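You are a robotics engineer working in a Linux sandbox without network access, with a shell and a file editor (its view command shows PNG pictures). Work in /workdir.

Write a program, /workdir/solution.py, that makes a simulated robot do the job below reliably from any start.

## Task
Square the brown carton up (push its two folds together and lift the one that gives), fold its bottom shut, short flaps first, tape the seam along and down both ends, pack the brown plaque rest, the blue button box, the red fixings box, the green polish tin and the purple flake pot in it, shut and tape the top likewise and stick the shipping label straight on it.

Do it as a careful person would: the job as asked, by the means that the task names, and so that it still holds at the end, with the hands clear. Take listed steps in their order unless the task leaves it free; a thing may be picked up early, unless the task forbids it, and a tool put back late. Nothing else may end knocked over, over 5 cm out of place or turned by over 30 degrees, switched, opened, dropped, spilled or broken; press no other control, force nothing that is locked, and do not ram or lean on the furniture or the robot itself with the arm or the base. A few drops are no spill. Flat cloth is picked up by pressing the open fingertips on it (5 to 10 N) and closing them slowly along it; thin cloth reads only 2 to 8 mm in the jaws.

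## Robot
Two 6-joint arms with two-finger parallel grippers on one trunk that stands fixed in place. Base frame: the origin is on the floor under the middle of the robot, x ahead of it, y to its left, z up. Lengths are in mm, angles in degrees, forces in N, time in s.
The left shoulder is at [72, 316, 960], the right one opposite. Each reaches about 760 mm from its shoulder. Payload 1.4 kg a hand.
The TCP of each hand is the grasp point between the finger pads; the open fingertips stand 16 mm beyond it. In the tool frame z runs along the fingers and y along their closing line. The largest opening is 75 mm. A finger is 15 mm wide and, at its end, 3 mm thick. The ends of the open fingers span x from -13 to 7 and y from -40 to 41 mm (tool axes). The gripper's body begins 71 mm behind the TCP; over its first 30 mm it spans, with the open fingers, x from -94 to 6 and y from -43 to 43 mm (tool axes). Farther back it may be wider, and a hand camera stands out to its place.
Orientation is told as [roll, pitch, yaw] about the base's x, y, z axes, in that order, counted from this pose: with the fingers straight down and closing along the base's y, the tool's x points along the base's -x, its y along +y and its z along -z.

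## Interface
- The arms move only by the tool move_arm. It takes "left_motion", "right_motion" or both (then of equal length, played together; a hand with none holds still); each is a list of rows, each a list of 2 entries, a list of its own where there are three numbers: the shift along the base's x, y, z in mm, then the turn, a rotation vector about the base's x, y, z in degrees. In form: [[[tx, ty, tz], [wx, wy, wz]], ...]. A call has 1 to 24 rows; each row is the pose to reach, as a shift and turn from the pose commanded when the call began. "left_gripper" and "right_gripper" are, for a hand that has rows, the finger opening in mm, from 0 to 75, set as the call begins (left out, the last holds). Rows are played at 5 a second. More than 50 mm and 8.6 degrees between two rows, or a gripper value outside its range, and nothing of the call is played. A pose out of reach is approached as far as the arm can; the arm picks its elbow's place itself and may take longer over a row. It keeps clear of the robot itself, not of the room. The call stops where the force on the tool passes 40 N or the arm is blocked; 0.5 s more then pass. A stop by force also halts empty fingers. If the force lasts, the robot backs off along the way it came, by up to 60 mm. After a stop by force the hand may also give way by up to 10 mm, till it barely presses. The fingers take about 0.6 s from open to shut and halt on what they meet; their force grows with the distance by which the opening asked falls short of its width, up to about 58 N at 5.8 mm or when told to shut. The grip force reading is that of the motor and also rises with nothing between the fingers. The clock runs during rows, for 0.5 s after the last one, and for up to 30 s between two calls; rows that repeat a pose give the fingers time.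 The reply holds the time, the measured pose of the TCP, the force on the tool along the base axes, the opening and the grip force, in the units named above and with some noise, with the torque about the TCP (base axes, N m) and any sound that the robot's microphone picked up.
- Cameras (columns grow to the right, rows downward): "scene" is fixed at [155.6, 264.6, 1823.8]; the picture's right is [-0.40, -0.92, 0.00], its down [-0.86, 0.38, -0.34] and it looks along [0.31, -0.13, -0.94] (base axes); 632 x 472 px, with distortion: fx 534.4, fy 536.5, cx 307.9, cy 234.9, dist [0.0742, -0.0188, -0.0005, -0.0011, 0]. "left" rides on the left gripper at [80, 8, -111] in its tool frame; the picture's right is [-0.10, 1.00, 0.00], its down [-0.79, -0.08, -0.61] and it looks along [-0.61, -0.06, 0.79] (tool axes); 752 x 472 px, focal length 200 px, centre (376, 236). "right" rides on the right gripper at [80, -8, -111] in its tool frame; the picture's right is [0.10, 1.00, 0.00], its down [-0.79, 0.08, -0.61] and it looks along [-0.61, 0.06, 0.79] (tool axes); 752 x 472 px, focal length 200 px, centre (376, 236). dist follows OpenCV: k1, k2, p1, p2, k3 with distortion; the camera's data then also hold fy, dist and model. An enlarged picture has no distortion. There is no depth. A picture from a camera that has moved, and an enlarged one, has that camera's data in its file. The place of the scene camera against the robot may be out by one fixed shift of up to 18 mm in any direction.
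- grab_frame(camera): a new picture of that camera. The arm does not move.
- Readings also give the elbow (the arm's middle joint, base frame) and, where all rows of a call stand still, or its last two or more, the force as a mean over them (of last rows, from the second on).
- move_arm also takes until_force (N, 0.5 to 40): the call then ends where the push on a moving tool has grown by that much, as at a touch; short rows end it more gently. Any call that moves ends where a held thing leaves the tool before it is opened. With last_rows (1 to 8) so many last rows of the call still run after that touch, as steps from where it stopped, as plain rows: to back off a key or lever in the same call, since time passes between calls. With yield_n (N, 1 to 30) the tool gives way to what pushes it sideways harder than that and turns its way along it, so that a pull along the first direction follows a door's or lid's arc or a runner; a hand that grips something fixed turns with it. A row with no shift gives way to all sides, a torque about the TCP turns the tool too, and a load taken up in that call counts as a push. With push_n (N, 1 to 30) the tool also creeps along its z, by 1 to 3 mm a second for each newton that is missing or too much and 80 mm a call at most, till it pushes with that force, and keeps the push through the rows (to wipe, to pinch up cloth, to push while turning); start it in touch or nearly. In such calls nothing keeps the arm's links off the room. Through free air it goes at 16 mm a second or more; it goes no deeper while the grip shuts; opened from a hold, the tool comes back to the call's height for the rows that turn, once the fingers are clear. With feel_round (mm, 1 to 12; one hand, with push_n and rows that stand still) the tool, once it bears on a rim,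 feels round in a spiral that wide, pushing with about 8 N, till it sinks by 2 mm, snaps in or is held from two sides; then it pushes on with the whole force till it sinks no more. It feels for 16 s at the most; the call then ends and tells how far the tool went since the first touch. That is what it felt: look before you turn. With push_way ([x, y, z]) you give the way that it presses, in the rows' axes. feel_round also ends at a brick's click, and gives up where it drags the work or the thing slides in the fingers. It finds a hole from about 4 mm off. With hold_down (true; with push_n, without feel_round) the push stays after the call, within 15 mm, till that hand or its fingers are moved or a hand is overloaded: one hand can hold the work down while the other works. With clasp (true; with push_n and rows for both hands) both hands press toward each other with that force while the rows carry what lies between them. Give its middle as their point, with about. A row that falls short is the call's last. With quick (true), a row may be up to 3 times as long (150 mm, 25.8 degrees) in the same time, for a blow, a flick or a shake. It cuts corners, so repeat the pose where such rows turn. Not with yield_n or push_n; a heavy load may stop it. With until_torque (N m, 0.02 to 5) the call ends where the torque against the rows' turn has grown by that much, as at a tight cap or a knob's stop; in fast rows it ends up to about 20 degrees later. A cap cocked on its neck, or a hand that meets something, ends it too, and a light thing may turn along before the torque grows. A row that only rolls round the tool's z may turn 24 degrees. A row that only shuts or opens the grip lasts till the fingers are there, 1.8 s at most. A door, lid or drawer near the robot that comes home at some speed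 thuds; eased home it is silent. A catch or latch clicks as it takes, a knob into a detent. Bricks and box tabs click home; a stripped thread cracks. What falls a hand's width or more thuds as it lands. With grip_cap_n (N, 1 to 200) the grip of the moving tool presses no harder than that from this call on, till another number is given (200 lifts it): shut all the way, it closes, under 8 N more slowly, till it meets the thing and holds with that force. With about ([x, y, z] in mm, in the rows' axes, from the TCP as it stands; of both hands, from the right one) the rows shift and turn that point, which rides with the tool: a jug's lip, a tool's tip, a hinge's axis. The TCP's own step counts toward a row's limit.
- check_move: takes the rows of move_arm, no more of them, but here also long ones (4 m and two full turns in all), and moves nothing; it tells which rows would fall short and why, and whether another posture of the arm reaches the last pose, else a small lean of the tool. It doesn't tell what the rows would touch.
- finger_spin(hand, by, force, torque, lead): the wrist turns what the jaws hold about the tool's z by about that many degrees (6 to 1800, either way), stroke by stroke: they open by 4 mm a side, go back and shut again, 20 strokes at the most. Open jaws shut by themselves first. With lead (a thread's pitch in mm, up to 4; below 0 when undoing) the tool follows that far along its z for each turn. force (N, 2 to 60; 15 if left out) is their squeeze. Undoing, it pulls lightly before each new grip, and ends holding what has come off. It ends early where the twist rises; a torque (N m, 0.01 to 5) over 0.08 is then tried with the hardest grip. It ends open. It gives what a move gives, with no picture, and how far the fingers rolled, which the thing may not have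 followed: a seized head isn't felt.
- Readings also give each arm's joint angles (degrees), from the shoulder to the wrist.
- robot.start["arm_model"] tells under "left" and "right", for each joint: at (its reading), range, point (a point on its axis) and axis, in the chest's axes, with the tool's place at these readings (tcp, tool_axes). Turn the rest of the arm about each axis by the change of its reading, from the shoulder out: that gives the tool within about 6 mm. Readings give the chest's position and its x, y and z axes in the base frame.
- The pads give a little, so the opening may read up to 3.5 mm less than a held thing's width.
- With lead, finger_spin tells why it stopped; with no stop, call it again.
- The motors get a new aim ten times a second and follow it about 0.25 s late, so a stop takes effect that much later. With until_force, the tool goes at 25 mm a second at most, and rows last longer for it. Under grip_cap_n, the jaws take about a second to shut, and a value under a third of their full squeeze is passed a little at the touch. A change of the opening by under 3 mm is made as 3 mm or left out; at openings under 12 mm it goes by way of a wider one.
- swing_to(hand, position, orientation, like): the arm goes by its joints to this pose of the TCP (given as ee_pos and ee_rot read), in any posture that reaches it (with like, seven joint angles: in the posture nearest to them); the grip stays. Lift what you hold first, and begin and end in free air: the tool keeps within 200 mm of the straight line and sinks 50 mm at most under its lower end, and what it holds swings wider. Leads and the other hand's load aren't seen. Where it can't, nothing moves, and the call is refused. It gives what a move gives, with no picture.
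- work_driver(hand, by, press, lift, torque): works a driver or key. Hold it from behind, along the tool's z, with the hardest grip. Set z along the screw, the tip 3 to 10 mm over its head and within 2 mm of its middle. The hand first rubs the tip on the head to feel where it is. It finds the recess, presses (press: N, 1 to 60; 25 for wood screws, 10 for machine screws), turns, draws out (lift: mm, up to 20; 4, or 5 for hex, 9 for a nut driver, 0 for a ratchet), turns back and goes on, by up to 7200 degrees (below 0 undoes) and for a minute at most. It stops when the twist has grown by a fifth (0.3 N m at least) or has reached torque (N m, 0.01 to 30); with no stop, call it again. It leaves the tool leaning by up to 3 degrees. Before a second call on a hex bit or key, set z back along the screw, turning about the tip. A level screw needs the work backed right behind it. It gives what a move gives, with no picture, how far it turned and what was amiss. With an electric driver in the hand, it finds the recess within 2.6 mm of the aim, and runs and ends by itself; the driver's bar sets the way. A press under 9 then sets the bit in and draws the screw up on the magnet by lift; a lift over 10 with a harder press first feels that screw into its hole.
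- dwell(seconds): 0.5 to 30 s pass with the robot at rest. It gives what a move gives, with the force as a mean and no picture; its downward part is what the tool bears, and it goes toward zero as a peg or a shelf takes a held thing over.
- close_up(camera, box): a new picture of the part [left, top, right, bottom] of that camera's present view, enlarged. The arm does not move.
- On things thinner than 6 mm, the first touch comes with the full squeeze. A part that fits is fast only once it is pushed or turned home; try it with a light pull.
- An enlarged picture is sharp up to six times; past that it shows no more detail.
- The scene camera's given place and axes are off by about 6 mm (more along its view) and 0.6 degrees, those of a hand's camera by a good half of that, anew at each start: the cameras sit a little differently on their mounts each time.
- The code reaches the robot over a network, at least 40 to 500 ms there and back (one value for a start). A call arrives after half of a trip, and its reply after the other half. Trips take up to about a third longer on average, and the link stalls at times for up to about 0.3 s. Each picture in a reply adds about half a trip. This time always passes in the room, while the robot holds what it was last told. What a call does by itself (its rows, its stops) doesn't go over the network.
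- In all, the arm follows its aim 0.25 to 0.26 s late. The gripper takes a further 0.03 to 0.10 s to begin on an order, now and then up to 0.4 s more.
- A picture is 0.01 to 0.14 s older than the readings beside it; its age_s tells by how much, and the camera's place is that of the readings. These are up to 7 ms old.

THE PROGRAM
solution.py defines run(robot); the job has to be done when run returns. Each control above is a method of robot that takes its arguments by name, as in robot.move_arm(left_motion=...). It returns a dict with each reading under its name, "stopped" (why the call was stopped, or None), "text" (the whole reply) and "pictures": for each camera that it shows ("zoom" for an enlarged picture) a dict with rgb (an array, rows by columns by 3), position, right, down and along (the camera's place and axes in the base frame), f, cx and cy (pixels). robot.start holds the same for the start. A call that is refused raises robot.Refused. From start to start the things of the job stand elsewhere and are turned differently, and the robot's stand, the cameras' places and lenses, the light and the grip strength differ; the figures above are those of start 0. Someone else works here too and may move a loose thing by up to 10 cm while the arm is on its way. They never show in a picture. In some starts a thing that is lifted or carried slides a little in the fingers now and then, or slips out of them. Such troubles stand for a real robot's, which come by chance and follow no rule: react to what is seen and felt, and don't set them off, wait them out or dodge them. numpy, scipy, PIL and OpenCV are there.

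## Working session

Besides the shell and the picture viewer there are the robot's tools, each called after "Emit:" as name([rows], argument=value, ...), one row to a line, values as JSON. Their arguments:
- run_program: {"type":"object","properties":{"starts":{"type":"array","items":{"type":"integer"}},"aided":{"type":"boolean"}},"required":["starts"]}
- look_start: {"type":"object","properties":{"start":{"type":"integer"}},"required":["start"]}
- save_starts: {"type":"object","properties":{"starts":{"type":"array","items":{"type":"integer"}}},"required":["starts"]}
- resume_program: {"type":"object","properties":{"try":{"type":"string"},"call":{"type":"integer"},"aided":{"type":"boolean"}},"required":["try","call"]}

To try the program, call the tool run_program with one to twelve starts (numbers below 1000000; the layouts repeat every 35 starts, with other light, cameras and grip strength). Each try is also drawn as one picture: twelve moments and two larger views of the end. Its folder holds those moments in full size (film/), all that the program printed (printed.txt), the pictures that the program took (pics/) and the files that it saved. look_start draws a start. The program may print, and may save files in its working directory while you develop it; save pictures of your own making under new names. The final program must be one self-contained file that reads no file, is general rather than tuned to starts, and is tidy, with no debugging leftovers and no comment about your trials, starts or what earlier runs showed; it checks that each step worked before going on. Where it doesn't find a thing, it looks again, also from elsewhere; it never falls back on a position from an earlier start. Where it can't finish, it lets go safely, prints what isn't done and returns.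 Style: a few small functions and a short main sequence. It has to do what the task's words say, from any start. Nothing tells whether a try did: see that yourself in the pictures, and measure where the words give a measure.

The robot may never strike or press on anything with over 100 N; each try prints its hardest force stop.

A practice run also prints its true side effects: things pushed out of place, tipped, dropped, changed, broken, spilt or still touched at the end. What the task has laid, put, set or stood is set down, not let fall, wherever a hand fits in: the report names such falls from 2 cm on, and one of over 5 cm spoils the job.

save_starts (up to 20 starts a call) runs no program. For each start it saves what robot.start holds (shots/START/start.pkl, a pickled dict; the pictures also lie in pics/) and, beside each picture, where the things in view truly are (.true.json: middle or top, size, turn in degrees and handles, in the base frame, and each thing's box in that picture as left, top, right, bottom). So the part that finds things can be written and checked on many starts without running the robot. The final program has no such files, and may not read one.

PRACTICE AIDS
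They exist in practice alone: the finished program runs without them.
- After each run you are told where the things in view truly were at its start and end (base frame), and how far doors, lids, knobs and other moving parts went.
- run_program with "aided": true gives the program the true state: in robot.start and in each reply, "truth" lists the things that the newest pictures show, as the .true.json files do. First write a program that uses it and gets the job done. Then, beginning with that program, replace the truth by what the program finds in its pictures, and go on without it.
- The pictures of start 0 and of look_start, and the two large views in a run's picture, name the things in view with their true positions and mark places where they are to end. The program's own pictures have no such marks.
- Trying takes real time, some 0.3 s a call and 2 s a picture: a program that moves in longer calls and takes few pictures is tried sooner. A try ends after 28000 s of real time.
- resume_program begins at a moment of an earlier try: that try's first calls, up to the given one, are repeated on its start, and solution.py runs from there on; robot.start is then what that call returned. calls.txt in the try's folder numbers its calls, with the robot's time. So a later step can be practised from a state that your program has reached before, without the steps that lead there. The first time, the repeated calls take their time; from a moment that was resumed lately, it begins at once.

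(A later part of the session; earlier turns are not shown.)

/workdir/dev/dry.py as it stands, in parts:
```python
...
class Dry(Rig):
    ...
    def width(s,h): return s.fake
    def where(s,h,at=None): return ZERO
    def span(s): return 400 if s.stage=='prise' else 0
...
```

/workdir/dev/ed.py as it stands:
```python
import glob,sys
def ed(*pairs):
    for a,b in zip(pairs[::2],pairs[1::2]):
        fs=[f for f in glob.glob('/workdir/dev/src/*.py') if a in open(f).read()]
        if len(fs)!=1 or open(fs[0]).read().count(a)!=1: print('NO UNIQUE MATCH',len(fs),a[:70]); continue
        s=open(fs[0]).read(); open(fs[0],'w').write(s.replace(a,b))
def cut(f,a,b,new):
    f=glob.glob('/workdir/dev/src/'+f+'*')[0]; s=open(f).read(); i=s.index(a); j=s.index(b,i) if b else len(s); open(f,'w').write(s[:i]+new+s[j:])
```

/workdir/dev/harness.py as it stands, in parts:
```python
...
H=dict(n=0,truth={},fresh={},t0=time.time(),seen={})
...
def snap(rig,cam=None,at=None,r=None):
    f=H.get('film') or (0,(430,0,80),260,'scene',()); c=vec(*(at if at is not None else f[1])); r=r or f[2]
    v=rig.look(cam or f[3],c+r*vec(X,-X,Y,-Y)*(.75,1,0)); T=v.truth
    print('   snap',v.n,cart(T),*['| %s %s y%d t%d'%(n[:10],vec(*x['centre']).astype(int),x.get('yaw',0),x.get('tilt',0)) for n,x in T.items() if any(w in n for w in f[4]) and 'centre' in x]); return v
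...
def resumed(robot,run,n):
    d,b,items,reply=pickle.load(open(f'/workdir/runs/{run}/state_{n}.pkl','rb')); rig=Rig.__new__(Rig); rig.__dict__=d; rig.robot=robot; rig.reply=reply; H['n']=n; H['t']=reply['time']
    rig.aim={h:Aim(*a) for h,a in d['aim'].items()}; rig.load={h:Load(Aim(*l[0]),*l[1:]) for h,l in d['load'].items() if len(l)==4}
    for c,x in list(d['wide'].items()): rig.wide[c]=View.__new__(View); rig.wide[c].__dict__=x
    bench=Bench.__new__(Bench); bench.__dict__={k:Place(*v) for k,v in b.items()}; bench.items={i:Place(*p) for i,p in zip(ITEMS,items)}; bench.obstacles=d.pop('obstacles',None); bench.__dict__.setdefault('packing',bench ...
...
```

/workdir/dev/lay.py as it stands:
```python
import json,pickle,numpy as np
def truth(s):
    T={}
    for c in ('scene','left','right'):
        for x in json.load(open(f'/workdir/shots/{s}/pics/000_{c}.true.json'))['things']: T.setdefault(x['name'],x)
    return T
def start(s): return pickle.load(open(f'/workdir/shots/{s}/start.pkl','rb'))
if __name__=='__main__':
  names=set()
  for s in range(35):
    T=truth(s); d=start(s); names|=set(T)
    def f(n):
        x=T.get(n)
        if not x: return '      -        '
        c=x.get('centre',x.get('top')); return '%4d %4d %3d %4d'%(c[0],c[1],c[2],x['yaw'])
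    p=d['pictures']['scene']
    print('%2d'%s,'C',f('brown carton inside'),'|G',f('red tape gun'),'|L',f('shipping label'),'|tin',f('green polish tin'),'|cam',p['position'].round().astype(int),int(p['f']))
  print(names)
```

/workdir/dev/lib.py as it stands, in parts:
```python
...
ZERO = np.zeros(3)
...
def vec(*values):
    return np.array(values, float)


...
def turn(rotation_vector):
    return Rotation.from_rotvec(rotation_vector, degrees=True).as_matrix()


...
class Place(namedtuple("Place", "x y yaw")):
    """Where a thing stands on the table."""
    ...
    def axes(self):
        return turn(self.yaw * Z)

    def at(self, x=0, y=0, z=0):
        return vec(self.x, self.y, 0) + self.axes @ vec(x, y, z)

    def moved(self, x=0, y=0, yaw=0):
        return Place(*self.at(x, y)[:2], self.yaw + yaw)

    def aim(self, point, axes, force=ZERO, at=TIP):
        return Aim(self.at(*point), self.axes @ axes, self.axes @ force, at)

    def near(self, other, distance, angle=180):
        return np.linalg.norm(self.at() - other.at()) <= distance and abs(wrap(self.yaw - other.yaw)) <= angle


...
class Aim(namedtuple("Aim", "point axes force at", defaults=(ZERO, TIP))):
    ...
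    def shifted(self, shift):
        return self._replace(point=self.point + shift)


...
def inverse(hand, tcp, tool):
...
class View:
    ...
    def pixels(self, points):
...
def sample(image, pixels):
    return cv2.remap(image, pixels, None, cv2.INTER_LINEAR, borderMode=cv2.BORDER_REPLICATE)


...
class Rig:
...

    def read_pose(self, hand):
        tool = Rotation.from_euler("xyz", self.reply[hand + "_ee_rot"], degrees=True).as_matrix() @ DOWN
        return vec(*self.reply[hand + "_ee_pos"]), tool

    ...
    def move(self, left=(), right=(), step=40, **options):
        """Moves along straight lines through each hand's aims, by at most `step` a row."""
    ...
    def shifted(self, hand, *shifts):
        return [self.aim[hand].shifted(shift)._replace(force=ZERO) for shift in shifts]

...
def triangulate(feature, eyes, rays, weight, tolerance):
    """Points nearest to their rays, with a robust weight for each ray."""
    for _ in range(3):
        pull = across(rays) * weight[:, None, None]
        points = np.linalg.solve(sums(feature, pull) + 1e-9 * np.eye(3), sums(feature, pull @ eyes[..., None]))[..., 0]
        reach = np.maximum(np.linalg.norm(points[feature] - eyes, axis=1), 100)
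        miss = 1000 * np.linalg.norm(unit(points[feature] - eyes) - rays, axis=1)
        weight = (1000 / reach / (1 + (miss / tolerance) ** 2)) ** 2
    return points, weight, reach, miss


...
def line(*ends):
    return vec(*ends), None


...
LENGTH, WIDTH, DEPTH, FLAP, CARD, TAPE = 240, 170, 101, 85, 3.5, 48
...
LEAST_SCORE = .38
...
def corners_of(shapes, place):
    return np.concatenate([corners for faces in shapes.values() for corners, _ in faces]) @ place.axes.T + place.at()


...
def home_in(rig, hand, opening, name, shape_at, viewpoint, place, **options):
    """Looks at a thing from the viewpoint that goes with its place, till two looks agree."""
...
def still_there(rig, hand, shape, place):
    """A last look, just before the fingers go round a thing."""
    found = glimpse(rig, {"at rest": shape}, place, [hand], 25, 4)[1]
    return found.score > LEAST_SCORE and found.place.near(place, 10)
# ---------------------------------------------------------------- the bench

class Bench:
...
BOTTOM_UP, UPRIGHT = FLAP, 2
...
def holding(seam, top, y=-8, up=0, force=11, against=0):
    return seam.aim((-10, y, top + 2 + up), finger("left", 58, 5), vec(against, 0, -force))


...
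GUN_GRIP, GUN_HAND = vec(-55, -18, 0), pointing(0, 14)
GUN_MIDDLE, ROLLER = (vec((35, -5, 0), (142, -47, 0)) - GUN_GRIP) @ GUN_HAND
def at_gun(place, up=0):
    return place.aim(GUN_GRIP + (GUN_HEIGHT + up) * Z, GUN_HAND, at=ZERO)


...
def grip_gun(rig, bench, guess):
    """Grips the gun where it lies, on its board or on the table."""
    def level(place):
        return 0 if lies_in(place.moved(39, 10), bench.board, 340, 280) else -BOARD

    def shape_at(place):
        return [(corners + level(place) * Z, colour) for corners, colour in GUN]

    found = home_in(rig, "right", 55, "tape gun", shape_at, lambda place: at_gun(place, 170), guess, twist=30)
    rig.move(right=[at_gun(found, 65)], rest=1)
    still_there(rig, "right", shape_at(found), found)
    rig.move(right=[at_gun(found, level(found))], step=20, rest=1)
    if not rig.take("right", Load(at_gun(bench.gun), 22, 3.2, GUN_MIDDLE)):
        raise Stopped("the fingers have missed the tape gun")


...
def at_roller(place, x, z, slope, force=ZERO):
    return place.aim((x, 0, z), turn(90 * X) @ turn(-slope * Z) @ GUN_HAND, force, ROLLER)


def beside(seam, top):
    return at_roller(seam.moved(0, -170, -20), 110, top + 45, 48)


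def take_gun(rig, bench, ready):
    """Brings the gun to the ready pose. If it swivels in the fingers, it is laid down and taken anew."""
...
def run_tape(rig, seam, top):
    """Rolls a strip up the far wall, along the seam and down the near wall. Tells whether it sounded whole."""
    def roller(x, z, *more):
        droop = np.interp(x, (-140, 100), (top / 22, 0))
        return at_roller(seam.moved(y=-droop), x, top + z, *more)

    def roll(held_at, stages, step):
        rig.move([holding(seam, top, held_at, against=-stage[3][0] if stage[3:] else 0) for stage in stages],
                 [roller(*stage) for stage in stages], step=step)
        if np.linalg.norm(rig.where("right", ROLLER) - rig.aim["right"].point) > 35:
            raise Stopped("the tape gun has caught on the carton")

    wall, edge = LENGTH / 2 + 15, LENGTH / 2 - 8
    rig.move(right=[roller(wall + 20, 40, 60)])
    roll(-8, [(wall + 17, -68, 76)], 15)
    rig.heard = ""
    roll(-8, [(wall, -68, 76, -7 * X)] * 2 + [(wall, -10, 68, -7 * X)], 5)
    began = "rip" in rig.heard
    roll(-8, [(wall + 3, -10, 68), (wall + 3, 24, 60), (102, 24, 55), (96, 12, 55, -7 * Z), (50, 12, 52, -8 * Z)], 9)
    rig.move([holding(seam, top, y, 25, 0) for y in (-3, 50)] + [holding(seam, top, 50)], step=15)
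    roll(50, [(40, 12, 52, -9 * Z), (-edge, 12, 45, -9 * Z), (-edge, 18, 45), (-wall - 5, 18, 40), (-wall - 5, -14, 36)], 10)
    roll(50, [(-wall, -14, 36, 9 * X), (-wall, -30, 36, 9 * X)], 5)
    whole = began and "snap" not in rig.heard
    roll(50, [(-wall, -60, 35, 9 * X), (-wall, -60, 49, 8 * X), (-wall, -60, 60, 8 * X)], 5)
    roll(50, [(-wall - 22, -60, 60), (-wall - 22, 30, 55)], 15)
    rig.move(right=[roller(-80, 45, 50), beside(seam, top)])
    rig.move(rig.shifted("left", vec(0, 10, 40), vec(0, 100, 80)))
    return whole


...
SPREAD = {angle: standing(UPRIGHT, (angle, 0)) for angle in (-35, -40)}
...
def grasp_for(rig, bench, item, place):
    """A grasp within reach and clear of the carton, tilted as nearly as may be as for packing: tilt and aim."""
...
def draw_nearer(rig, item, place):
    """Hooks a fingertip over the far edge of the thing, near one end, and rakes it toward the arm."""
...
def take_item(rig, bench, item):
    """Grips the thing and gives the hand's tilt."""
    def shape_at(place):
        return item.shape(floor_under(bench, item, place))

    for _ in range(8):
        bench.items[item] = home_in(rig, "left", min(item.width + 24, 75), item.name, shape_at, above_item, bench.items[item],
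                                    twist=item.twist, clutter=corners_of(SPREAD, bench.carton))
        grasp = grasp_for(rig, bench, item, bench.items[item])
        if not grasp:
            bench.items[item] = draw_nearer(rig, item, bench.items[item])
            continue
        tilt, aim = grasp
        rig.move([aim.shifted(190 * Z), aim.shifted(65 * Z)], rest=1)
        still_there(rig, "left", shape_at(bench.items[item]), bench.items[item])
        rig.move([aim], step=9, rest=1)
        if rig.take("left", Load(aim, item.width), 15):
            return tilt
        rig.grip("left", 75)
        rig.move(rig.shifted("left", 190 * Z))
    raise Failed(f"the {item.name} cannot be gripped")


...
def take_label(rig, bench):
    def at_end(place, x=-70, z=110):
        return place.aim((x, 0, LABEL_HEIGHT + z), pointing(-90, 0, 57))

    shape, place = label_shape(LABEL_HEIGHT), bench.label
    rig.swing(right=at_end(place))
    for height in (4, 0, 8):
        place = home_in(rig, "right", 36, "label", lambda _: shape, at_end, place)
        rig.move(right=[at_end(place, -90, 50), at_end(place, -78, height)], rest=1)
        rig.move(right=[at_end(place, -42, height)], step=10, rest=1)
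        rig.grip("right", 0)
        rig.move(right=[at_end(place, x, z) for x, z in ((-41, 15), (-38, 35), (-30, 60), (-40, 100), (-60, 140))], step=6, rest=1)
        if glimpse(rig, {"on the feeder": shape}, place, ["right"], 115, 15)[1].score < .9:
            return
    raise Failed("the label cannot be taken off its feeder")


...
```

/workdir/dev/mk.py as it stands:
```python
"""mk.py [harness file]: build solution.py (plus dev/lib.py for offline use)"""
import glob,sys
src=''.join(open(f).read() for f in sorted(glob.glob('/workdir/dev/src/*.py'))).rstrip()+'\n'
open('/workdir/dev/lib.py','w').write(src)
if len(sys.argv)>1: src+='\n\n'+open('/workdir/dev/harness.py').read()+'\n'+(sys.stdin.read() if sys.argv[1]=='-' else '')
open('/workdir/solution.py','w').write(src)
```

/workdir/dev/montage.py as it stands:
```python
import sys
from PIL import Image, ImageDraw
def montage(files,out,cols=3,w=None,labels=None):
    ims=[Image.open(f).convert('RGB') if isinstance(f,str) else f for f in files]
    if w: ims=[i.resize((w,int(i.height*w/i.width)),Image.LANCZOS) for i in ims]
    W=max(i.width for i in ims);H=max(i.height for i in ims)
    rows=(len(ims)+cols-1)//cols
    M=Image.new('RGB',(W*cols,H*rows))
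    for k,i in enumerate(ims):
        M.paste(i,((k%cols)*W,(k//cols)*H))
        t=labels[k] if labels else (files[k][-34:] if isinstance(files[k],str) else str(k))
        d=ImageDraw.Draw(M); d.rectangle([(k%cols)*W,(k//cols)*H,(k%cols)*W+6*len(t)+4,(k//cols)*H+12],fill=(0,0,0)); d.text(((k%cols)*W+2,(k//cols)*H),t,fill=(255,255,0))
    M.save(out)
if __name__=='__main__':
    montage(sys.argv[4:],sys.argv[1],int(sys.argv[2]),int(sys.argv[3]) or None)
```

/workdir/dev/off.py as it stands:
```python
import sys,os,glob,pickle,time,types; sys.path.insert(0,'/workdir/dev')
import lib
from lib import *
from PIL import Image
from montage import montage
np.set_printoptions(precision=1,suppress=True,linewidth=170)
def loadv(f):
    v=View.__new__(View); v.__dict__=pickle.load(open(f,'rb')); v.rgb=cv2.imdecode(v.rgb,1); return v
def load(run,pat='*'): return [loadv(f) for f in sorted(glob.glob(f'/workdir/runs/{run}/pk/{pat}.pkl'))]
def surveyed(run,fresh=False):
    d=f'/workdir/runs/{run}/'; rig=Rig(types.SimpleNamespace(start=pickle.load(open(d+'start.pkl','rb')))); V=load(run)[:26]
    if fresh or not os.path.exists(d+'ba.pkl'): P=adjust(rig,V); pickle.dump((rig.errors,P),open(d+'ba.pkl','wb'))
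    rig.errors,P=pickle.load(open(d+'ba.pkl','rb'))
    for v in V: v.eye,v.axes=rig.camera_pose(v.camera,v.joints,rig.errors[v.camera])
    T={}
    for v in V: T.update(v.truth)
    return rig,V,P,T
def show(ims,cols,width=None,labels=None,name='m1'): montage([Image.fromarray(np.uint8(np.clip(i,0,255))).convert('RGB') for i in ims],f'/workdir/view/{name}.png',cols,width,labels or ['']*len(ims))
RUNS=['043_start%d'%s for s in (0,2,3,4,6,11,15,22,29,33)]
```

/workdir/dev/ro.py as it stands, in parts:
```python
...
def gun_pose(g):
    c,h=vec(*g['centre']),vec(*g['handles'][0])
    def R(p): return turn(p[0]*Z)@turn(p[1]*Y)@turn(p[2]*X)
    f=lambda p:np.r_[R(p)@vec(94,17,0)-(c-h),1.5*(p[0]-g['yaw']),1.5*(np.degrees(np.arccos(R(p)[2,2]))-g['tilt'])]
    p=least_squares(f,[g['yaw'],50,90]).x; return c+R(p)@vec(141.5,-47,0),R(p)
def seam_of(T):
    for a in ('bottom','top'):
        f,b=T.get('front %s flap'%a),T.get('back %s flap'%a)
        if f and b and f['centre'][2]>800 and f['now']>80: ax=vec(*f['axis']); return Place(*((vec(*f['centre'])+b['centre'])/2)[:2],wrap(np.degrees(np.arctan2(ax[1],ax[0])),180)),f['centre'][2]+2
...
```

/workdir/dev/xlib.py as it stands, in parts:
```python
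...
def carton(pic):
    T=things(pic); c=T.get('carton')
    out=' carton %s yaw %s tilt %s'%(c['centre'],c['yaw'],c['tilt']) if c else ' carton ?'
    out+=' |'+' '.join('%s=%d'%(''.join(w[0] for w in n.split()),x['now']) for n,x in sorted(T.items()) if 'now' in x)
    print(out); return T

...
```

View /workdir/view/m1.png

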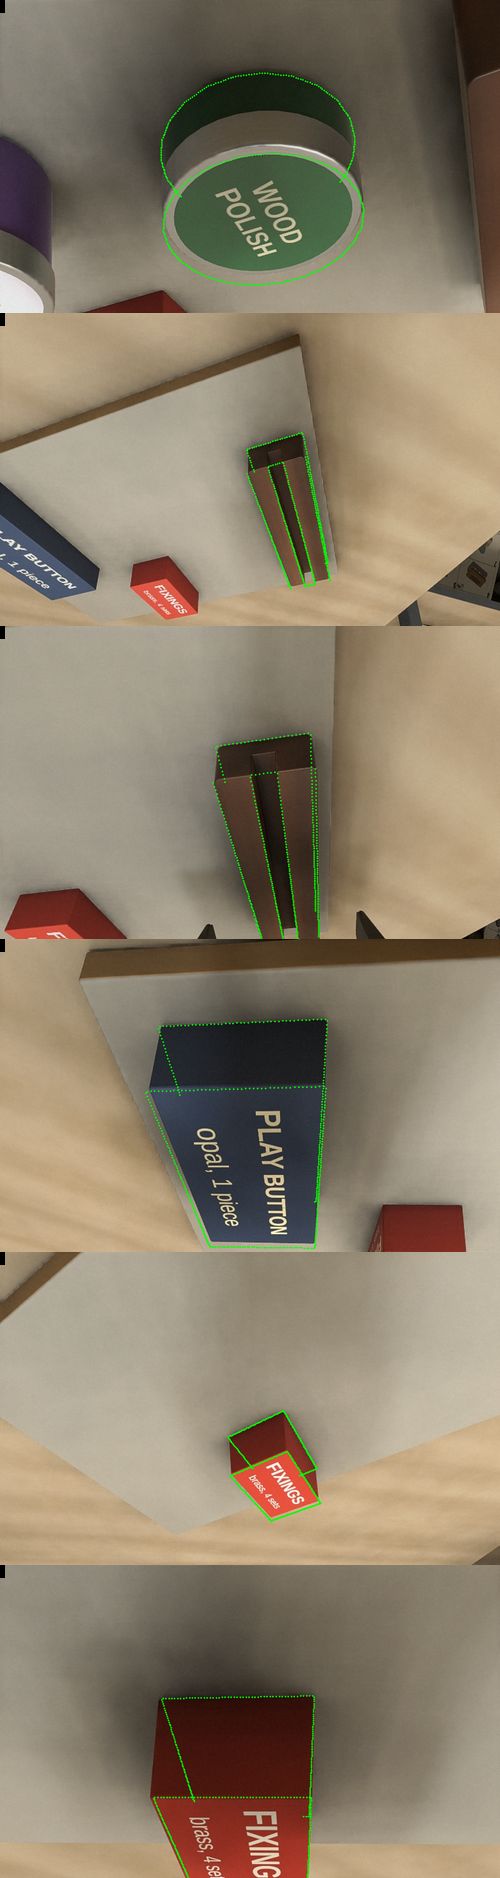

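```bash
cd /workdir; n=$(grep -B3 "Backing off" runs/075_start10/log.txt | grep -o "^ *\. [0-9]*" | tail -1 | awk '{print $2}'); ./G 075_start10 $((n-4)) $((n+2)) 210; ./G 075_start10 269 273 200; grep -h "SEE.*\(tape gun\|label\)" runs/075_*/log.txt | grep -v "stuck" | awk '{for(i=1;i<=NF;i++) if($i ~ /^s[0-9]/) printf "%s%s ", substr($4,1,1) substr($5,1,1), $i}' | fold -w 200
```

```text
SEE 316 t730 carton 82 [421.6 74.8 0.7] off [-0.6 -3. 0. ] s0.72 cpu7 true [444 54 792] yaw -93 tilt 90 bt1 ft-1 lt83 rt82 rw89
== 316 t730 real 1338 bring
 . 317 t741 slide:967 l [414 219 91] e[-6 1 -1] F[0 0 2] w0 r [420 -72 87] e[-4 -4 -5] F[0 0 1] w0
 NOTE 318 ['stopped in row 14 (left hand): the force on the tool passed its limit at 40 N (the readings are from after the stop); the commanded pose is now the measured one']
 . 318 t745 slide:968 l [512 177 84] e[10 16 -8] F[3 1 -1] w0 r [321 -9 93] e[-7 4 1] F[-4 -4 2] w0
Backing off: stopped in row 14 (left hand): the force on the tool passed its limit at 40 N (the readings are from after the stop); the commanded pose is now the measured one
 . 319 t747 draw_back:400 r [301 -37 238] e[8 3 9] F[0 0 -2] w0
 . 320 t748 draw_back:400 l [515 210 233] e[-2 -3 0] F[5 0 1] w0
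 . 269 t613 put_item:1308 l [455 103 72] e[-6 1 -2] F[-3 2 -1] w42
 NOTE 270 ['the left forearm leant on something, up to 7 N']
 . 270 t615 put_item:1309 l [462 111 28] e[0 3 6] F[-2 3 4] w42
 NOTE 271 ['the left forearm leant on something, up to 7 N']
 . 271 t617 put_item:1310 l [466 106 25] e[5 -2 3] F[-2 3 3] w51
 NOTE 272 ['the left forearm leant on something, up to 4 N']
 . 272 t620 put_item:1311 l [447 103 248] e[6 -4 1] F[-3 3 -1] w51
 . 273 t623 stand_back:572 l [331 346 367] e[1 2 -3] F[1 0 2] w51 r [328 -197 368] e[-2 0 -2] F[0 0 0] w0
tgs1.01 tgs0.67 tgs1.05 tgs0.79 tgs1.04 tgs0.83 tgs1.03 tgs0.78 tgs1.04 tgs0.80 tgs1.04 tgs0.79 las1.83 los0.21 tgs0.97 tgs0.70 tgs1.06 tgs0.71 tgs0.95 tgs0.68 las2.01 los0.28 tgs0.99 tgs0.78 tgs1.01 
tgs0.84 las1.41 los0.25 tgs1.00 tgs0.93 tgs1.14 tgs0.93 las2.24 los0.32 tgs0.94 tgs0.72 tgs0.97 tgs0.74 las1.94 los0.28 tgs0.98 tgs0.83 tgs1.11 tgs0.94 las2.30 los0.43 tgs0.95 tgs0.72 tgs1.12 tgs0.83 
las1.39 los0.34 tgs0.87 tgs0.65 tgs0.84 tgs0.62 las1.31 los0.31 tgs0.86 tgs0.66 tgs0.97 tgs0.69 las1.36 los0.44 tgs1.00 tgs0.80 tgs1.16 tgs0.83 las2.21 los0.24 tgs0.85 tgs0.66 tgs1.00 tgs0.70 las2.11 
los0.37 tgs0.88 tgs0.54 tgs1.04 tgs0.70 tgs1.02 tgs0.65 tgs0.90 tgs0.68 las2.06 los0.24 
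```

```bash
cd /workdir; grep "==" runs/075_start10/log.txt | sed -n '22,30p'; grep "==" runs/075_start9/log.txt | grep take_gun; grep "==" runs/075_start13/log.txt | grep take_gun; cd dev; python - <<'E'
from ed import *
ed('''    return found.score > LEAST_SCORE and found.place.near(place, 10)
''','''    return found.score > .4 * LEAST_SCORE and abs((found.place.at() - place.at()) @ rig.aim[hand].axes[:, 1]) < 12
''','''    for _ in range(8):
        bench.items[item] = home_in(rig, "left", min(item.width + 24, 75), item.name, shape_at, above_item, bench.items[item],
                                    twist=item.twist, clutter=corners_of(SPREAD, bench.carton))
        grasp = grasp_for(rig, bench, item, bench.items[item])
        if not grasp:
            bench.items[item] = draw_nearer(rig, item, bench.items[item])
            continue
''','''    for attempt in range(8):
        place = bench.items[item] = home_in(rig, "left", min(item.width + 24, 75), item.name, shape_at, above_item,
                                            bench.items[item], twist=item.twist, clutter=corners_of(SPREAD, bench.carton))
        grasp = grasp_for(rig, bench, item, place)
        if not grasp:
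            bench.items[item] = draw_nearer(rig, item, place)
            continue
''','''        still_there(rig, "left", shape_at(bench.items[item]), bench.items[item])
''','''        if attempt < 3 and not still_there(rig, "left", shape_at(place), place):
            rig.move([aim.shifted(190 * Z)])
            continue
''','''    found = home_in(rig, "right", 55, "tape gun", shape_at, lambda place: at_gun(place, 170), guess, twist=30)
    rig.move(right=[at_gun(found, 65)], rest=1)
    still_there(rig, "right", shape_at(found), found)
    rig.move(right=[at_gun(found, level(found))], step=20, rest=1)
''','''    for _ in range(3):
        found = guess = home_in(rig, "right", 55, "tape gun", shape_at, lambda place: at_gun(place, 170), guess, twist=30)
        rig.move(right=[at_gun(found, 65)], rest=1)
        if still_there(rig, "right", shape_at(found), found):
            break
    rig.move(right=[at_gun(found, level(found))], step=20, rest=1)
''','.score < .9','.score < .85')
E
```

```text
== 308 t693 real 1239 shut_top
== 308 t693 real 1239 bring
== 308 t693 real 1239 fold_short_flaps
== 316 t730 real 1338 bring
== 340 t783 real 1414 fold_long_flaps
== 350 t811 real 1468 take_gun
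== 373 t865 real 1618 lay_gun_down
== 382 t882 real 1649 bring
== 382 t882 real 1649 fold_long_flaps
== 123 t298 real 638 take_gun
== 332 t794 real 1426 take_gun
== 387 t920 real 1670 take_gun
== 435 t1031 real 1903 take_gun
== 129 t286 real 612 take_gun
== 331 t722 real 1350 take_gun
== 372 t815 real 1570 take_gun
```

```bash
cd /workdir/dev; grep -c "attempt < 3" src/5_pack.py; python mk.py - <<'E'
def main(robot):
    rig,bench=resumed(robot,'075_start10',350); seam,top=bench.carton.moved(yaw=90),UPRIGHT+DEPTH+4
    take_gun(rig,bench,beside(seam,top)); snap(rig)
    def roller(x,z,*more): return at_roller(seam,x,top+z,*more)
    def roll(held_at,stages,step,**k):
        rig.move([holding(seam, top, held_at, against=-stage[3][0] if stage[3:] else 0) for stage in stages],[roller(*stage) for stage in stages], step=step,**k)
    wall=135
    rig.move(right=[roller(wall+20,40,60)]); roll(-8,[(wall+17,-68,76)],15); H['gun']=1
    roll(-8,[(wall,-68,76,-7*X)]*2,5)
    for z in range(-62,-8,6): roll(-8,[(wall,z,np.interp(z,(-68,-10),(76,68)),-7*X)],5)
    roll(-8,[(wall+3,-10,68),(wall+3,24,60)],9); roll(-8,[(102,24,55),(96,12,55,-7*Z)],9)
    for x in (84,72,60,50): roll(-8,[(x,12,53,-8*Z)],9)
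E
```

```text
1
```

Emit:
resume_program(try="075_start10", call=350, aided=true)

```text
start 10: the program ran to its end; ended at 859 s after 46 calls; force stops 1, the hardest at 40 N; side effects: pk gun is still touched; carton front top is still touched; picture: runs/076_start10/film.png
truly, at the start (base frame, mm): brown plaque rest middle [594.0, 568.0, 767.0], turned 37.0 degrees; brown carton inside top [418.0, 134.0, 828.0], turned -98.0 degrees; blue button box middle [701.0, 349.0, 769.0], turned 37.0 degrees; red fixings box middle [719.0, 468.0, 770.0], turned 37.0 degrees; green polish tin middle [607.0, 484.0, 766.0], turned 37.0 degrees; purple flake pot middle [633.0, 407.0, 774.0], turned 37.0 degrees; shipping label middle [445.0, -387.0, 830.0], turned -95.0 degrees; brown carton back bottom flap middle [345.0, -27.0, 752.0], turned to 0.0 degrees (shut 90.0, open 0.0); brown carton right bottom flap middle [344.0, -62.0, 745.0], turned to -0.0 degrees (shut 90.0, open 0.0); brown carton front bottom flap middle [370.0, 141.0, 742.0], turned to 0.0 degrees (shut 90.0, open 0.0); brown carton back wall middle [438.0, -40.0, 752.0], turned to 178.0 degrees (shut 90.0, open 0.0); brown carton left bottom flap middle [379.0, 175.0, 749.0], turned to 0.0 degrees (shut 90.0, open 0.0); brown carton right wall middle [433.0, -75.0, 745.0], turned to 2.0 degrees (shut 90.0, open 0.0); brown carton left wall middle [468.0, 162.0, 749.0], turned to 2.0 degrees (shut 90.0, open 0.0); brown carton back top flap middle [531.0, -54.0, 752.0], turned to 0.0 degrees (shut 90.0, open 0.0); brown carton right top flap middle [522.0, -88.0, 745.0], turned to -0.0 degrees (shut 90.0, open 0.0)
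truly, at the end (base frame, mm): brown carton middle [480.0, -131.0, 792.0], turned -172.0 degrees; brown plaque rest middle [503.0, -84.0, 759.0], turned -171.0 degrees; brown carton inside top [468.0, -45.0, 748.0], turned -172.0 degrees; blue button box middle [523.0, -13.0, 761.0], turned -172.0 degrees; red fixings box middle [388.0, -96.0, 762.0], turned -172.0 degrees; green polish tin middle [382.0, -33.0, 758.0], turned -156.0 degrees; purple flake pot middle [442.0, -21.0, 765.0], turned -82.0 degrees; shipping label middle [445.0, -387.0, 830.0], turned -95.0 degrees; brown carton back top flap middle [461.0, -2.0, 843.0], turned to 90.3 degrees (shut 90.0, open 0.0); brown carton front top flap middle [474.0, -88.0, 843.0], turned to 90.3 degrees (shut 90.0, open 0.0); brown carton right top flap middle [390.0, -56.0, 839.0], turned to 90.0 degrees (shut 90.0, open 0.0); red tape gun middle [473.0, -43.0, 994.0], turned 9.0 degrees; brown carton left top flap middle [546.0, -34.0, 839.0], turned to 90.0 degrees (shut 90.0, open 0.0); brown carton back wall middle [455.0, 41.0, 792.0], turned to 90.2 degrees (shut 90.0, open 0.0); brown carton back bottom flap middle [461.0, -2.0, 742.0], turned to 90.0 degrees (shut 90.0, open 0.0); brown carton front bottom flap middle [474.0, -88.0, 742.0], turned to 90.0 degrees (shut 90.0, open 0.0)
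truly, parts that move: brown carton back bottom flap turns from 90 (shut) to 0 (open) degrees: 0 at the start, -1.5 to 90.3 on the way, 90 at the end; brown carton right bottom flap turns from 90 (shut) to 0 (open) degrees: -0 at the start, -0 to 141 on the way, 89.7 at the end; brown carton front bottom flap turns from 90 (shut) to 0 (open) degrees: 0 at the start, -1.5 to 90.3 on the way, 90 at the end; brown carton back wall turns from 90 (shut) to 0 (open) degrees: 178 at the start, 45 to 178 on the way, 90.2 at the end; brown carton left bottom flap turns from 90 (shut) to 0 (open) degrees: 0 at the start, 0 to 148.7 on the way, 89.7 at the end; brown carton right wall turns from 90 (shut) to 0 (open) degrees: 2 at the start, 2 to 135 on the way, 89.7 at the end; brown carton left wall turns from 90 (shut) to 0 (open) degrees: 2 at the start, 2 to 135 on the way, 89.1 at the end; brown carton back top flap turns from 90 (shut) to 0 (open) degrees: 0 at the start, -0.9 to 90.3 on the way, 90.3 at the end
```

```bash
cd /workdir; ./G 076_start10 364 400 200 | grep -v GUN | sed 's/main:[0-9]* //; s/ w[0-9]*//g'; cd dev; python ro.py 076 all
```

```text
 . 364 t834 l [437 -34 99] e[-4 -1 -10] F[0 1 15] r [597 3 46] e[-2 -2 7] F[-7 0 -4]
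 . 365 t835 l [443 -28 100] e[2 5 -9] F[-5 -4 11] r [587 3 38] e[5 1 -1] F[14 1 -1]
 . 367 t837 l [443 -29 100] e[2 5 -9] F[-5 -4 10] r [588 3 40] e[5 0 -5] F[8 3 -5]
 . 369 t838 l [443 -29 100] e[2 5 -9] F[-6 -4 11] r [587 1 42] e[5 -1 -9] F[7 3 -7]
 . 371 t840 l [443 -29 100] e[2 5 -9] F[-5 -4 11] r [587 0 47] e[5 -2 -10] F[14 2 -6]
 . 373 t841 l [443 -29 100] e[2 5 -9] F[-4 -4 11] r [586 0 56] e[4 -2 -7] F[13 1 -4]
 . 375 t843 l [443 -29 101] e[2 5 -8] F[-4 -3 11] r [586 0 59] e[4 -2 -10] F[10 1 -7]
 . 377 t844 l [443 -29 101] e[2 5 -8] F[-5 -2 11] r [586 -1 66] e[4 -3 -9] F[14 2 -6]
 . 379 t845 l [443 -29 101] e[2 5 -8] F[-5 -4 11] r [585 -1 71] e[3 -3 -10] F[14 1 -5]
 . 381 t847 l [443 -29 101] e[2 5 -8] F[-5 -4 11] r [585 -1 77] e[3 -3 -10] F[8 2 -7]
 . 383 t848 l [443 -29 101] e[2 5 -8] F[-4 -3 10] r [583 -1 83] e[1 -4 -10] F[13 0 -5]
 NOTE 385 ['heard: rip']
 . 385 t851 l [439 -33 99] e[-3 0 -10] F[2 1 14] r [586 -2 127] e[1 -5 -4] F[6 0 -4]
 NOTE 387 ['heard: rip']
 . 387 t853 l [438 -32 99] e[-3 1 -10] F[3 0 14] r [549 0 121] e[6 5 2] F[0 -1 7]
 NOTE 389 ['heard: rip']
 . 389 t854 l [438 -32 99] e[-3 1 -10] F[3 1 14] r [541 -3 119] e[9 5 0] F[2 1 5]
 . 391 t856 l [438 -32 99] e[-3 1 -10] F[2 1 13] r [530 -6 120] e[10 4 1] F[3 0 5]
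 NOTE 393 ['heard: rip']
 . 393 t857 l [438 -32 99] e[-3 1 -10] F[3 1 14] r [519 -9 121] e[10 3 2] F[3 1 6]
 . 395 t859 l [438 -32 99] e[-3 1 -10] F[1 1 15] r [510 -11 120] e[11 3 1] F[3 1 5]
== 396 t859 real 1226 end
076_start10 366:144,-3,-76 h0 r0 | 368:143,-3,-76 h-2 r0 | 370:143,-5,-72 h-1 r1 | 372:143,-5,-69 h-1 r1 | 374:143,-6,-59 h-1 r1 | 376:144,-6,-56 h-2 r1 | 378:144,-6,-49 h-1 r2 | 380:141,-6,-43 h-1 r1 | 382:142,-6,-38 h-1 r1 | 384:139,-6,-32 h0 r2 | 386:140,-5,12 h-2 r1 | 388:107,4,13 h0 r-1 | 390:100,4,14 h0 r0 | 392:88,4,14 h0 r-1 | 394:77,1,14 h1 r0 | 396:67,2,13 h1 r0
```

```bash
cd /workdir/dev; cat > /tmp/g.py <<'E'
import sys; sys.path.insert(0,'/workdir/dev')
from off import *
run='075_start4'
fs=[pickle.load(open(f,'rb')) for f in sorted(glob.glob(f'/workdir/runs/{run}/pk/*.fit'))]
f=[f for f in fs if f[8]=='tape gun'][0]; v=load(run,'%03d_*.pkl'%f[0][0])[0]; p=Place(*f[6])
out=[]
for z in (70,):
    xs=np.arange(-60,175,.4); ys=np.arange(75,-75,-.4)
    g=np.stack(np.broadcast_arrays(xs[None],ys[:,None],z),-1)@p.axes.T+p.at()
    im=sample(v.rgb,v.pixels(g)).copy()
    for x in range(-50,175,25): cv2.putText(im,str(x),(int((x+60)/.4)-8,370),0,.35,(0,255,0)); cv2.line(im,(int((x+60)/.4),350),(int((x+60)/.4),358),(0,255,0))
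    for y in range(-60,75,20): cv2.putText(im,str(y),(555,int((75-y)/.4)+4),0,.35,(0,255,0)); cv2.line(im,(545,int((75-y)/.4)),(552,int((75-y)/.4)),(0,255,0))
    out.append(im)
cv2.imwrite('/workdir/view/m1.png',np.vstack(out)[...,::-1])
E
python /tmp/g.py
```

```text
Traceback (most recent call last):
  File "/tmp/g.py", line 5, in <module>
    f=[f for f in fs if f[8]=='tape gun'][0]; v=load(run,'%03d_*.pkl'%f[0][0])[0]; p=Place(*f[6])
                                                ~~~~~~~~~~~~~~~~~~~~~~~~~~~~~~^^^
IndexError: list index out of range
```

View /workdir/view/m1.png

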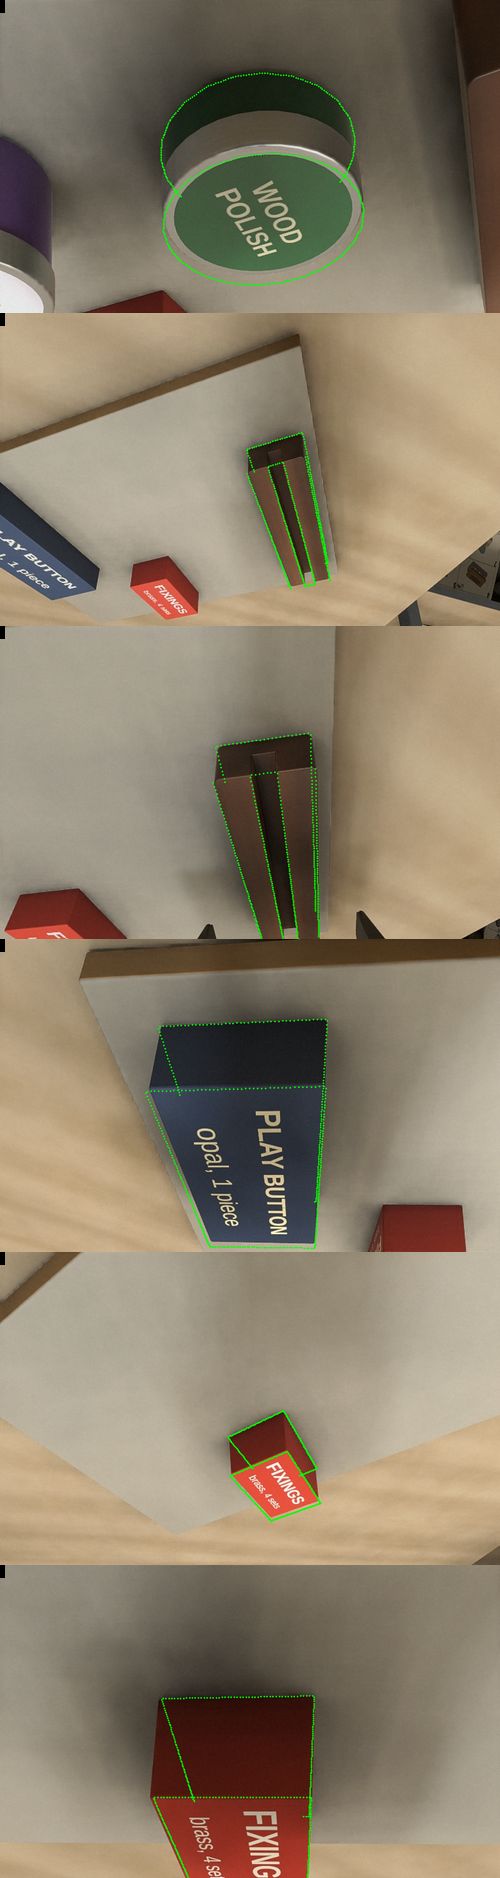

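```bash
cd /workdir/dev; sed -i "s/'%03d_\*.pkl'/'%03d_*'/" /tmp/g.py; python /tmp/g.py && echo ok; cat > /tmp/s.py <<'E'
import sys; sys.path.insert(0,'/workdir/dev')
from ro import *
S=None
for f in sorted(glob.glob('/workdir/runs/'+sys.argv[1]+'/pk/*.pkl')):
    T=pickle.load(open(f,'rb'))['truth']; g=T.get('red tape gun'); S=seam_of(T) or S
    if g and S and 70<g['tilt']<110:
        p,R=gun_pose(g); d=S[0].axes.T@R[:,0]; print(f.split('/')[-1][:3],'slope %.1f'%np.degrees(np.arctan2(-d[2],d[0])),'seam',vec(*S[0]).round(1),bool(seam_of(T)),end=' | ')
E
python /tmp/s.py 076_start10
```

```text
ok
361 slope 51.5 seam [468.  -45.5   8. ] True | 362 slope 51.0 seam [468.  -45.5   8. ] True | 366 slope 72.8 seam [468.  -45.5   8. ] True | 368 slope 72.6 seam [468.  -45.5   8. ] True | 370 slope 72.4 seam [468.  -45.5   8. ] True | 372 slope 72.1 seam [468.  -45.5   8. ] True | 374 slope 70.8 seam [468.  -45.5   8. ] True | 376 slope 70.0 seam [468.  -45.5   8. ] True | 378 slope 69.0 seam [467.5 -45.    8. ] True | 380 slope 68.6 seam [467.5 -45.    8. ] True | 382 slope 67.8 seam [467.5 -45.    8. ] True | 384 slope 67.2 seam [467.5 -45.    8. ] True | 386 slope 60.3 seam [467.5 -45.    8. ] True | 388 slope 51.4 seam [467.5 -45.    8. ] True | 390 slope 47.1 seam [467.5 -45.    8. ] True | 392 slope 47.1 seam [467.5 -45.    8. ] True | 394 slope 47.1 seam [467.5 -45.    8. ] True | 396 slope 47.1 seam [467.5 -45.    8. ] True | 
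```

View /workdir/view/m1.png

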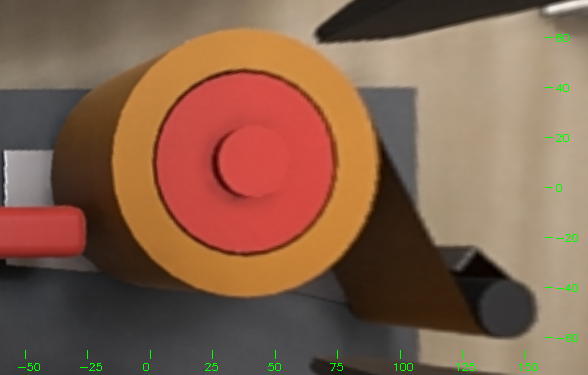

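```bash
cd /workdir/dev; python - <<'E'
from ed import *
ed('''    roll(-8, [(wall + 17, -68, 76)], 15)
    rig.heard = ""
    roll(-8, [(wall, -68, 76, -7 * X)] * 2 + [(wall, -10, 68, -7 * X)], 5)
    began = "rip" in rig.heard
    roll(-8, [(wall + 3, -10, 68), (wall + 3, 24, 60),''','''    roll(-8, [(wall + 17, -54, 85)], 15)
    rig.listen()
    roll(-8, [(wall, -54, 85, -7 * X)] * 2 + [(wall, -10, 80, -7 * X)], 5)
    began = rig.listen().endswith("rip")
    roll(-8, [(wall + 3, -10, 78), (wall + 3, 24, 62),''','''"snap" not in rig.heard''','''"snap" not in rig.listen()''',
'''    def read_pose(self, hand):''','''    def listen(self):
        """The sounds since this was last asked."""
        heard, self.heard = self.heard, ""
        return heard

    def read_pose(self, hand):''')
E
python mk.py; OMP_NUM_THREADS=1 python dry.py long gun tape 2>&1 | cut -c1-250; python dry.py 10 long gun tape | cut -c1-150
```

```text
multiprocessing.pool.RemoteTraceback: 
"""
Traceback (most recent call last):
  File "/workdir/dev/dry.py", line 62, in dry
    st('gun'+k,take_gun,b,beside(b.carton.moved(yaw=90),fl+105),back=False); st('tape'+k,run_tape,b.carton.moved(yaw=90),fl+105,skip=('roll','roller','handle'),back=False); st('ret'+k,Rig.put_back,'right')
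                                                                             ~~^^^^^^^^^^^^^^^^^^^^^^^^^^^^^^^^^^^^^^^^^^^^^^^^^^^^^^^^^^^^^^^^^^^^^^^^^^^^^^^^^^^^^^^^^^^^
  File "/workdir/dev/dry.py", line 49, in st
    rig.stage=name; rig.skip=set(skip); f(rig,*a)
                                        ~^^^^^^^^
  File "/workdir/dev/lib.py", line 1152, in run_tape
    roll(-8, [(wall + 17, -54, 85)], 15)
    ~~~~^^^^^^^^^^^^^^^^^^^^^^^^^^^^^^^^
  File "/workdir/dev/lib.py", line 1148, in roll
    raise Stopped("the tape gun has caught on the carton")
lib.Stopped: the tape gun has caught on the carton
"""

The above exception was the direct cause of the following exception:

Traceback (most recent call last):
  File "/workdir/dev/dry.py", line 90, in <module>
    R=Pool(2).starmap(dry,[(n,sys.argv[1:]) for n in range(35)])
lib.Stopped: the tape gun has caught on the carton
10 gunB r [ 445. -247.   44.] q [  8.  34. 105.  26.  93.  12.] lean 0 gap 8 r:handle pt9
10 tapeB r [595. -21. 136.] q [ 11.  56.  44.  42.  14. 113.] lean -11 gap 189 l:plate pt12Traceback (most recent call last):
  File "/workdir/dev/dry.py", line 87, in <module>
    if sys.argv[1:] and sys.argv[1].isdigit(): verbose(int(sys.argv[1]),sys.argv[2:])
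                                               ~~~~~~~^^^^^^^^^^^^^^^^^^^^^^^^^^^^^^^
  File "/workdir/dev/dry.py", line 86, in verbose
    Dry.move=move; Dry.swing=lambda s,**k:rep(s,lambda:sw(s,**k)); dry(n,only)
                                                                   ~~~^^^^^^^^
  File "/workdir/dev/dry.py", line 62, in dry
    st('gun'+k,take_gun,b,beside(b.carton.moved(yaw=90),fl+105),back=False); st('tape'+k,run_tape,b.carton.moved(yaw=90),fl+105,skip=('roll','roller','handle'),back=False); st('ret'+k,Rig.put_back,'right')
                                                                             ~~^^^^^^^^^^^^^^^^^^^^^^^^^^^^^^^^^^^^^^^^^^^^^^^^^^^^^^^^^^^^^^^^^^^^^^^^^^^^^^^^^^^^^^^^^^^^
  File "/workdir/dev/dry.py", line 49, in st
    rig.stage=name; rig.skip=set(skip); f(rig,*a)
                                        ~^^^^^^^^
  File "/workdir/dev/lib.py", line 1152, in run_tape
    roll(-8, [(wall + 17, -54, 85)], 15)
    ~~~~^^^^^^^^^^^^^^^^^^^^^^^^^^^^^^^^
  File "/workdir/dev/lib.py", line 1148, in roll
    raise Stopped("the tape gun has caught on the carton")
lib.Stopped: the tape gun has caught on the carton
```

```bash
cd /workdir/dev; sed -i 's/def where(s,h,at=None): return ZERO/def where(s,h,at=None): return ZERO if at is None else s.aim[h].point/' dry.py; cat > /tmp/k.py <<'E'
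import sys; sys.path.insert(0,'/workdir/dev')
from lib import *
np.set_printoptions(precision=0,suppress=True,linewidth=200)
for x,y,yaw in ((447,-45,11),(450,-22,11),(450,-22,6),(425,-15,6)):
  for top in (190,107):
    out=''
    for slope,roll,head in ((76,0,0),(85,0,0),(85,8,0),(85,0,5),(85,8,4),(85,12,6)):
        seam=Place(x,y,yaw); a=seam.aim((135,0,top-54),turn(head*Z)@turn((90-roll)*X)@turn(-slope*Z)@GUN_HAND,ZERO,ROLLER)
        q=inverse('right',a.point+740*Z-a.axes@a.at,a.axes); out+=' | %s'%q[2:].round().astype(int)
    print(x,y,yaw,top,out)
E
python /tmp/k.py; cd ..; python - <<'E'
import pickle,glob,numpy as np
for d in sorted(glob.glob('runs/075_*')):
    s=pickle.load(open(sorted(glob.glob(d+'/state_*'))[0],'rb')); print(d[14:],np.round(s[0]['errors']['right'][:6],1),np.round(s[1]['taping']))
E
```

```text
447 -45 11 190  | [14 80 14 92] | [14 88 14 92] | [14 86 22 97] | [ 14 106  14  72] | [14 95 22 87] | [14 97 26 85]
447 -45 11 107  | [24 67 14 92] | [14 80 14 92] | [14 78 22 97] | [14 99 14 72] | [14 87 22 87] | [14 89 26 85]
450 -22 11 190  | [ 14  72  15 100] | [ 14  80  14 100] | [ 14  81  23 102] | [14 98 14 80] | [14 90 22 92] | [14 92 26 90]
450 -22 11 107  | [ 29  55  15 100] | [ 14  72  14 100] | [ 14  73  23 102] | [14 91 14 80] | [14 82 22 92] | [14 85 26 90]
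450 -22 6 190  | [ 40  46  17 113] | [ 14  67  16 114] | [ 14  73  24 111] | [14 84 14 96] | [ 14  81  23 102] | [14 85 27 98]
450 -22 6 107  | [ 56  29  17 113] | [ 14  58  16 114] | [ 14  64  24 111] | [14 76 14 96] | [ 14  73  23 102] | [14 77 27 98]
425 -15 6 190  | [ 59  34  18 117] | [ 18  62  17 118] | [ 14  71  25 114] | [ 14  80  14 101] | [ 14  79  23 105] | [ 14  83  27 101]
425 -15 6 107  | [ 70  18  18 117] | [ 48  38  17 118] | [ 33  52  25 114] | [ 14  72  14 101] | [ 14  71  23 105] | [ 14  75  27 101]
10 [ 3.  -0.7  0.2 -0.3 -0.7  2.2] [445. -26. -81.]
13 [ 0.9  0.2  0.  -0.6  1.9  4.4] [445. -45. -81.]
15 [ 0.5  0.4 -0.3  0.9  1.1 -0.2] [434. -45. -81.]
2 [ 0.3 -0.1  0.4 -1.5  0.5 -0.4] [445. -45. -81.]
22 [-0.3  0.4 -0.4  3.1 -2.2 -0.6] [445. -45. -81.]
25 [ 1.4 -0.4 -0.2 -0.2  0.9  0.9] [436. -45. -81.]
32 [-2.8  0.6 -0.1  1.8 -0.   0.3] [445. -45. -81.]
34 [-0.8  0.7 -0.7  1.4  1.9 -6.6] [445. -45. -81.]
4 [-0.6  0.4 -0.2  1.3 -0.8 -2.8] [445. -45. -81.]
6 [-1.4 -0.6  0.3 -2.4 -0.7  3.2] [445. -45. -81.]
8 [ 1.1  0.2  0.   0.1 -2.1 -2.9] [445. -45. -81.]
9 [ 0.9  0.3 -0.3 -1.2  0.7  0.7] [445. -45. -81.]
```

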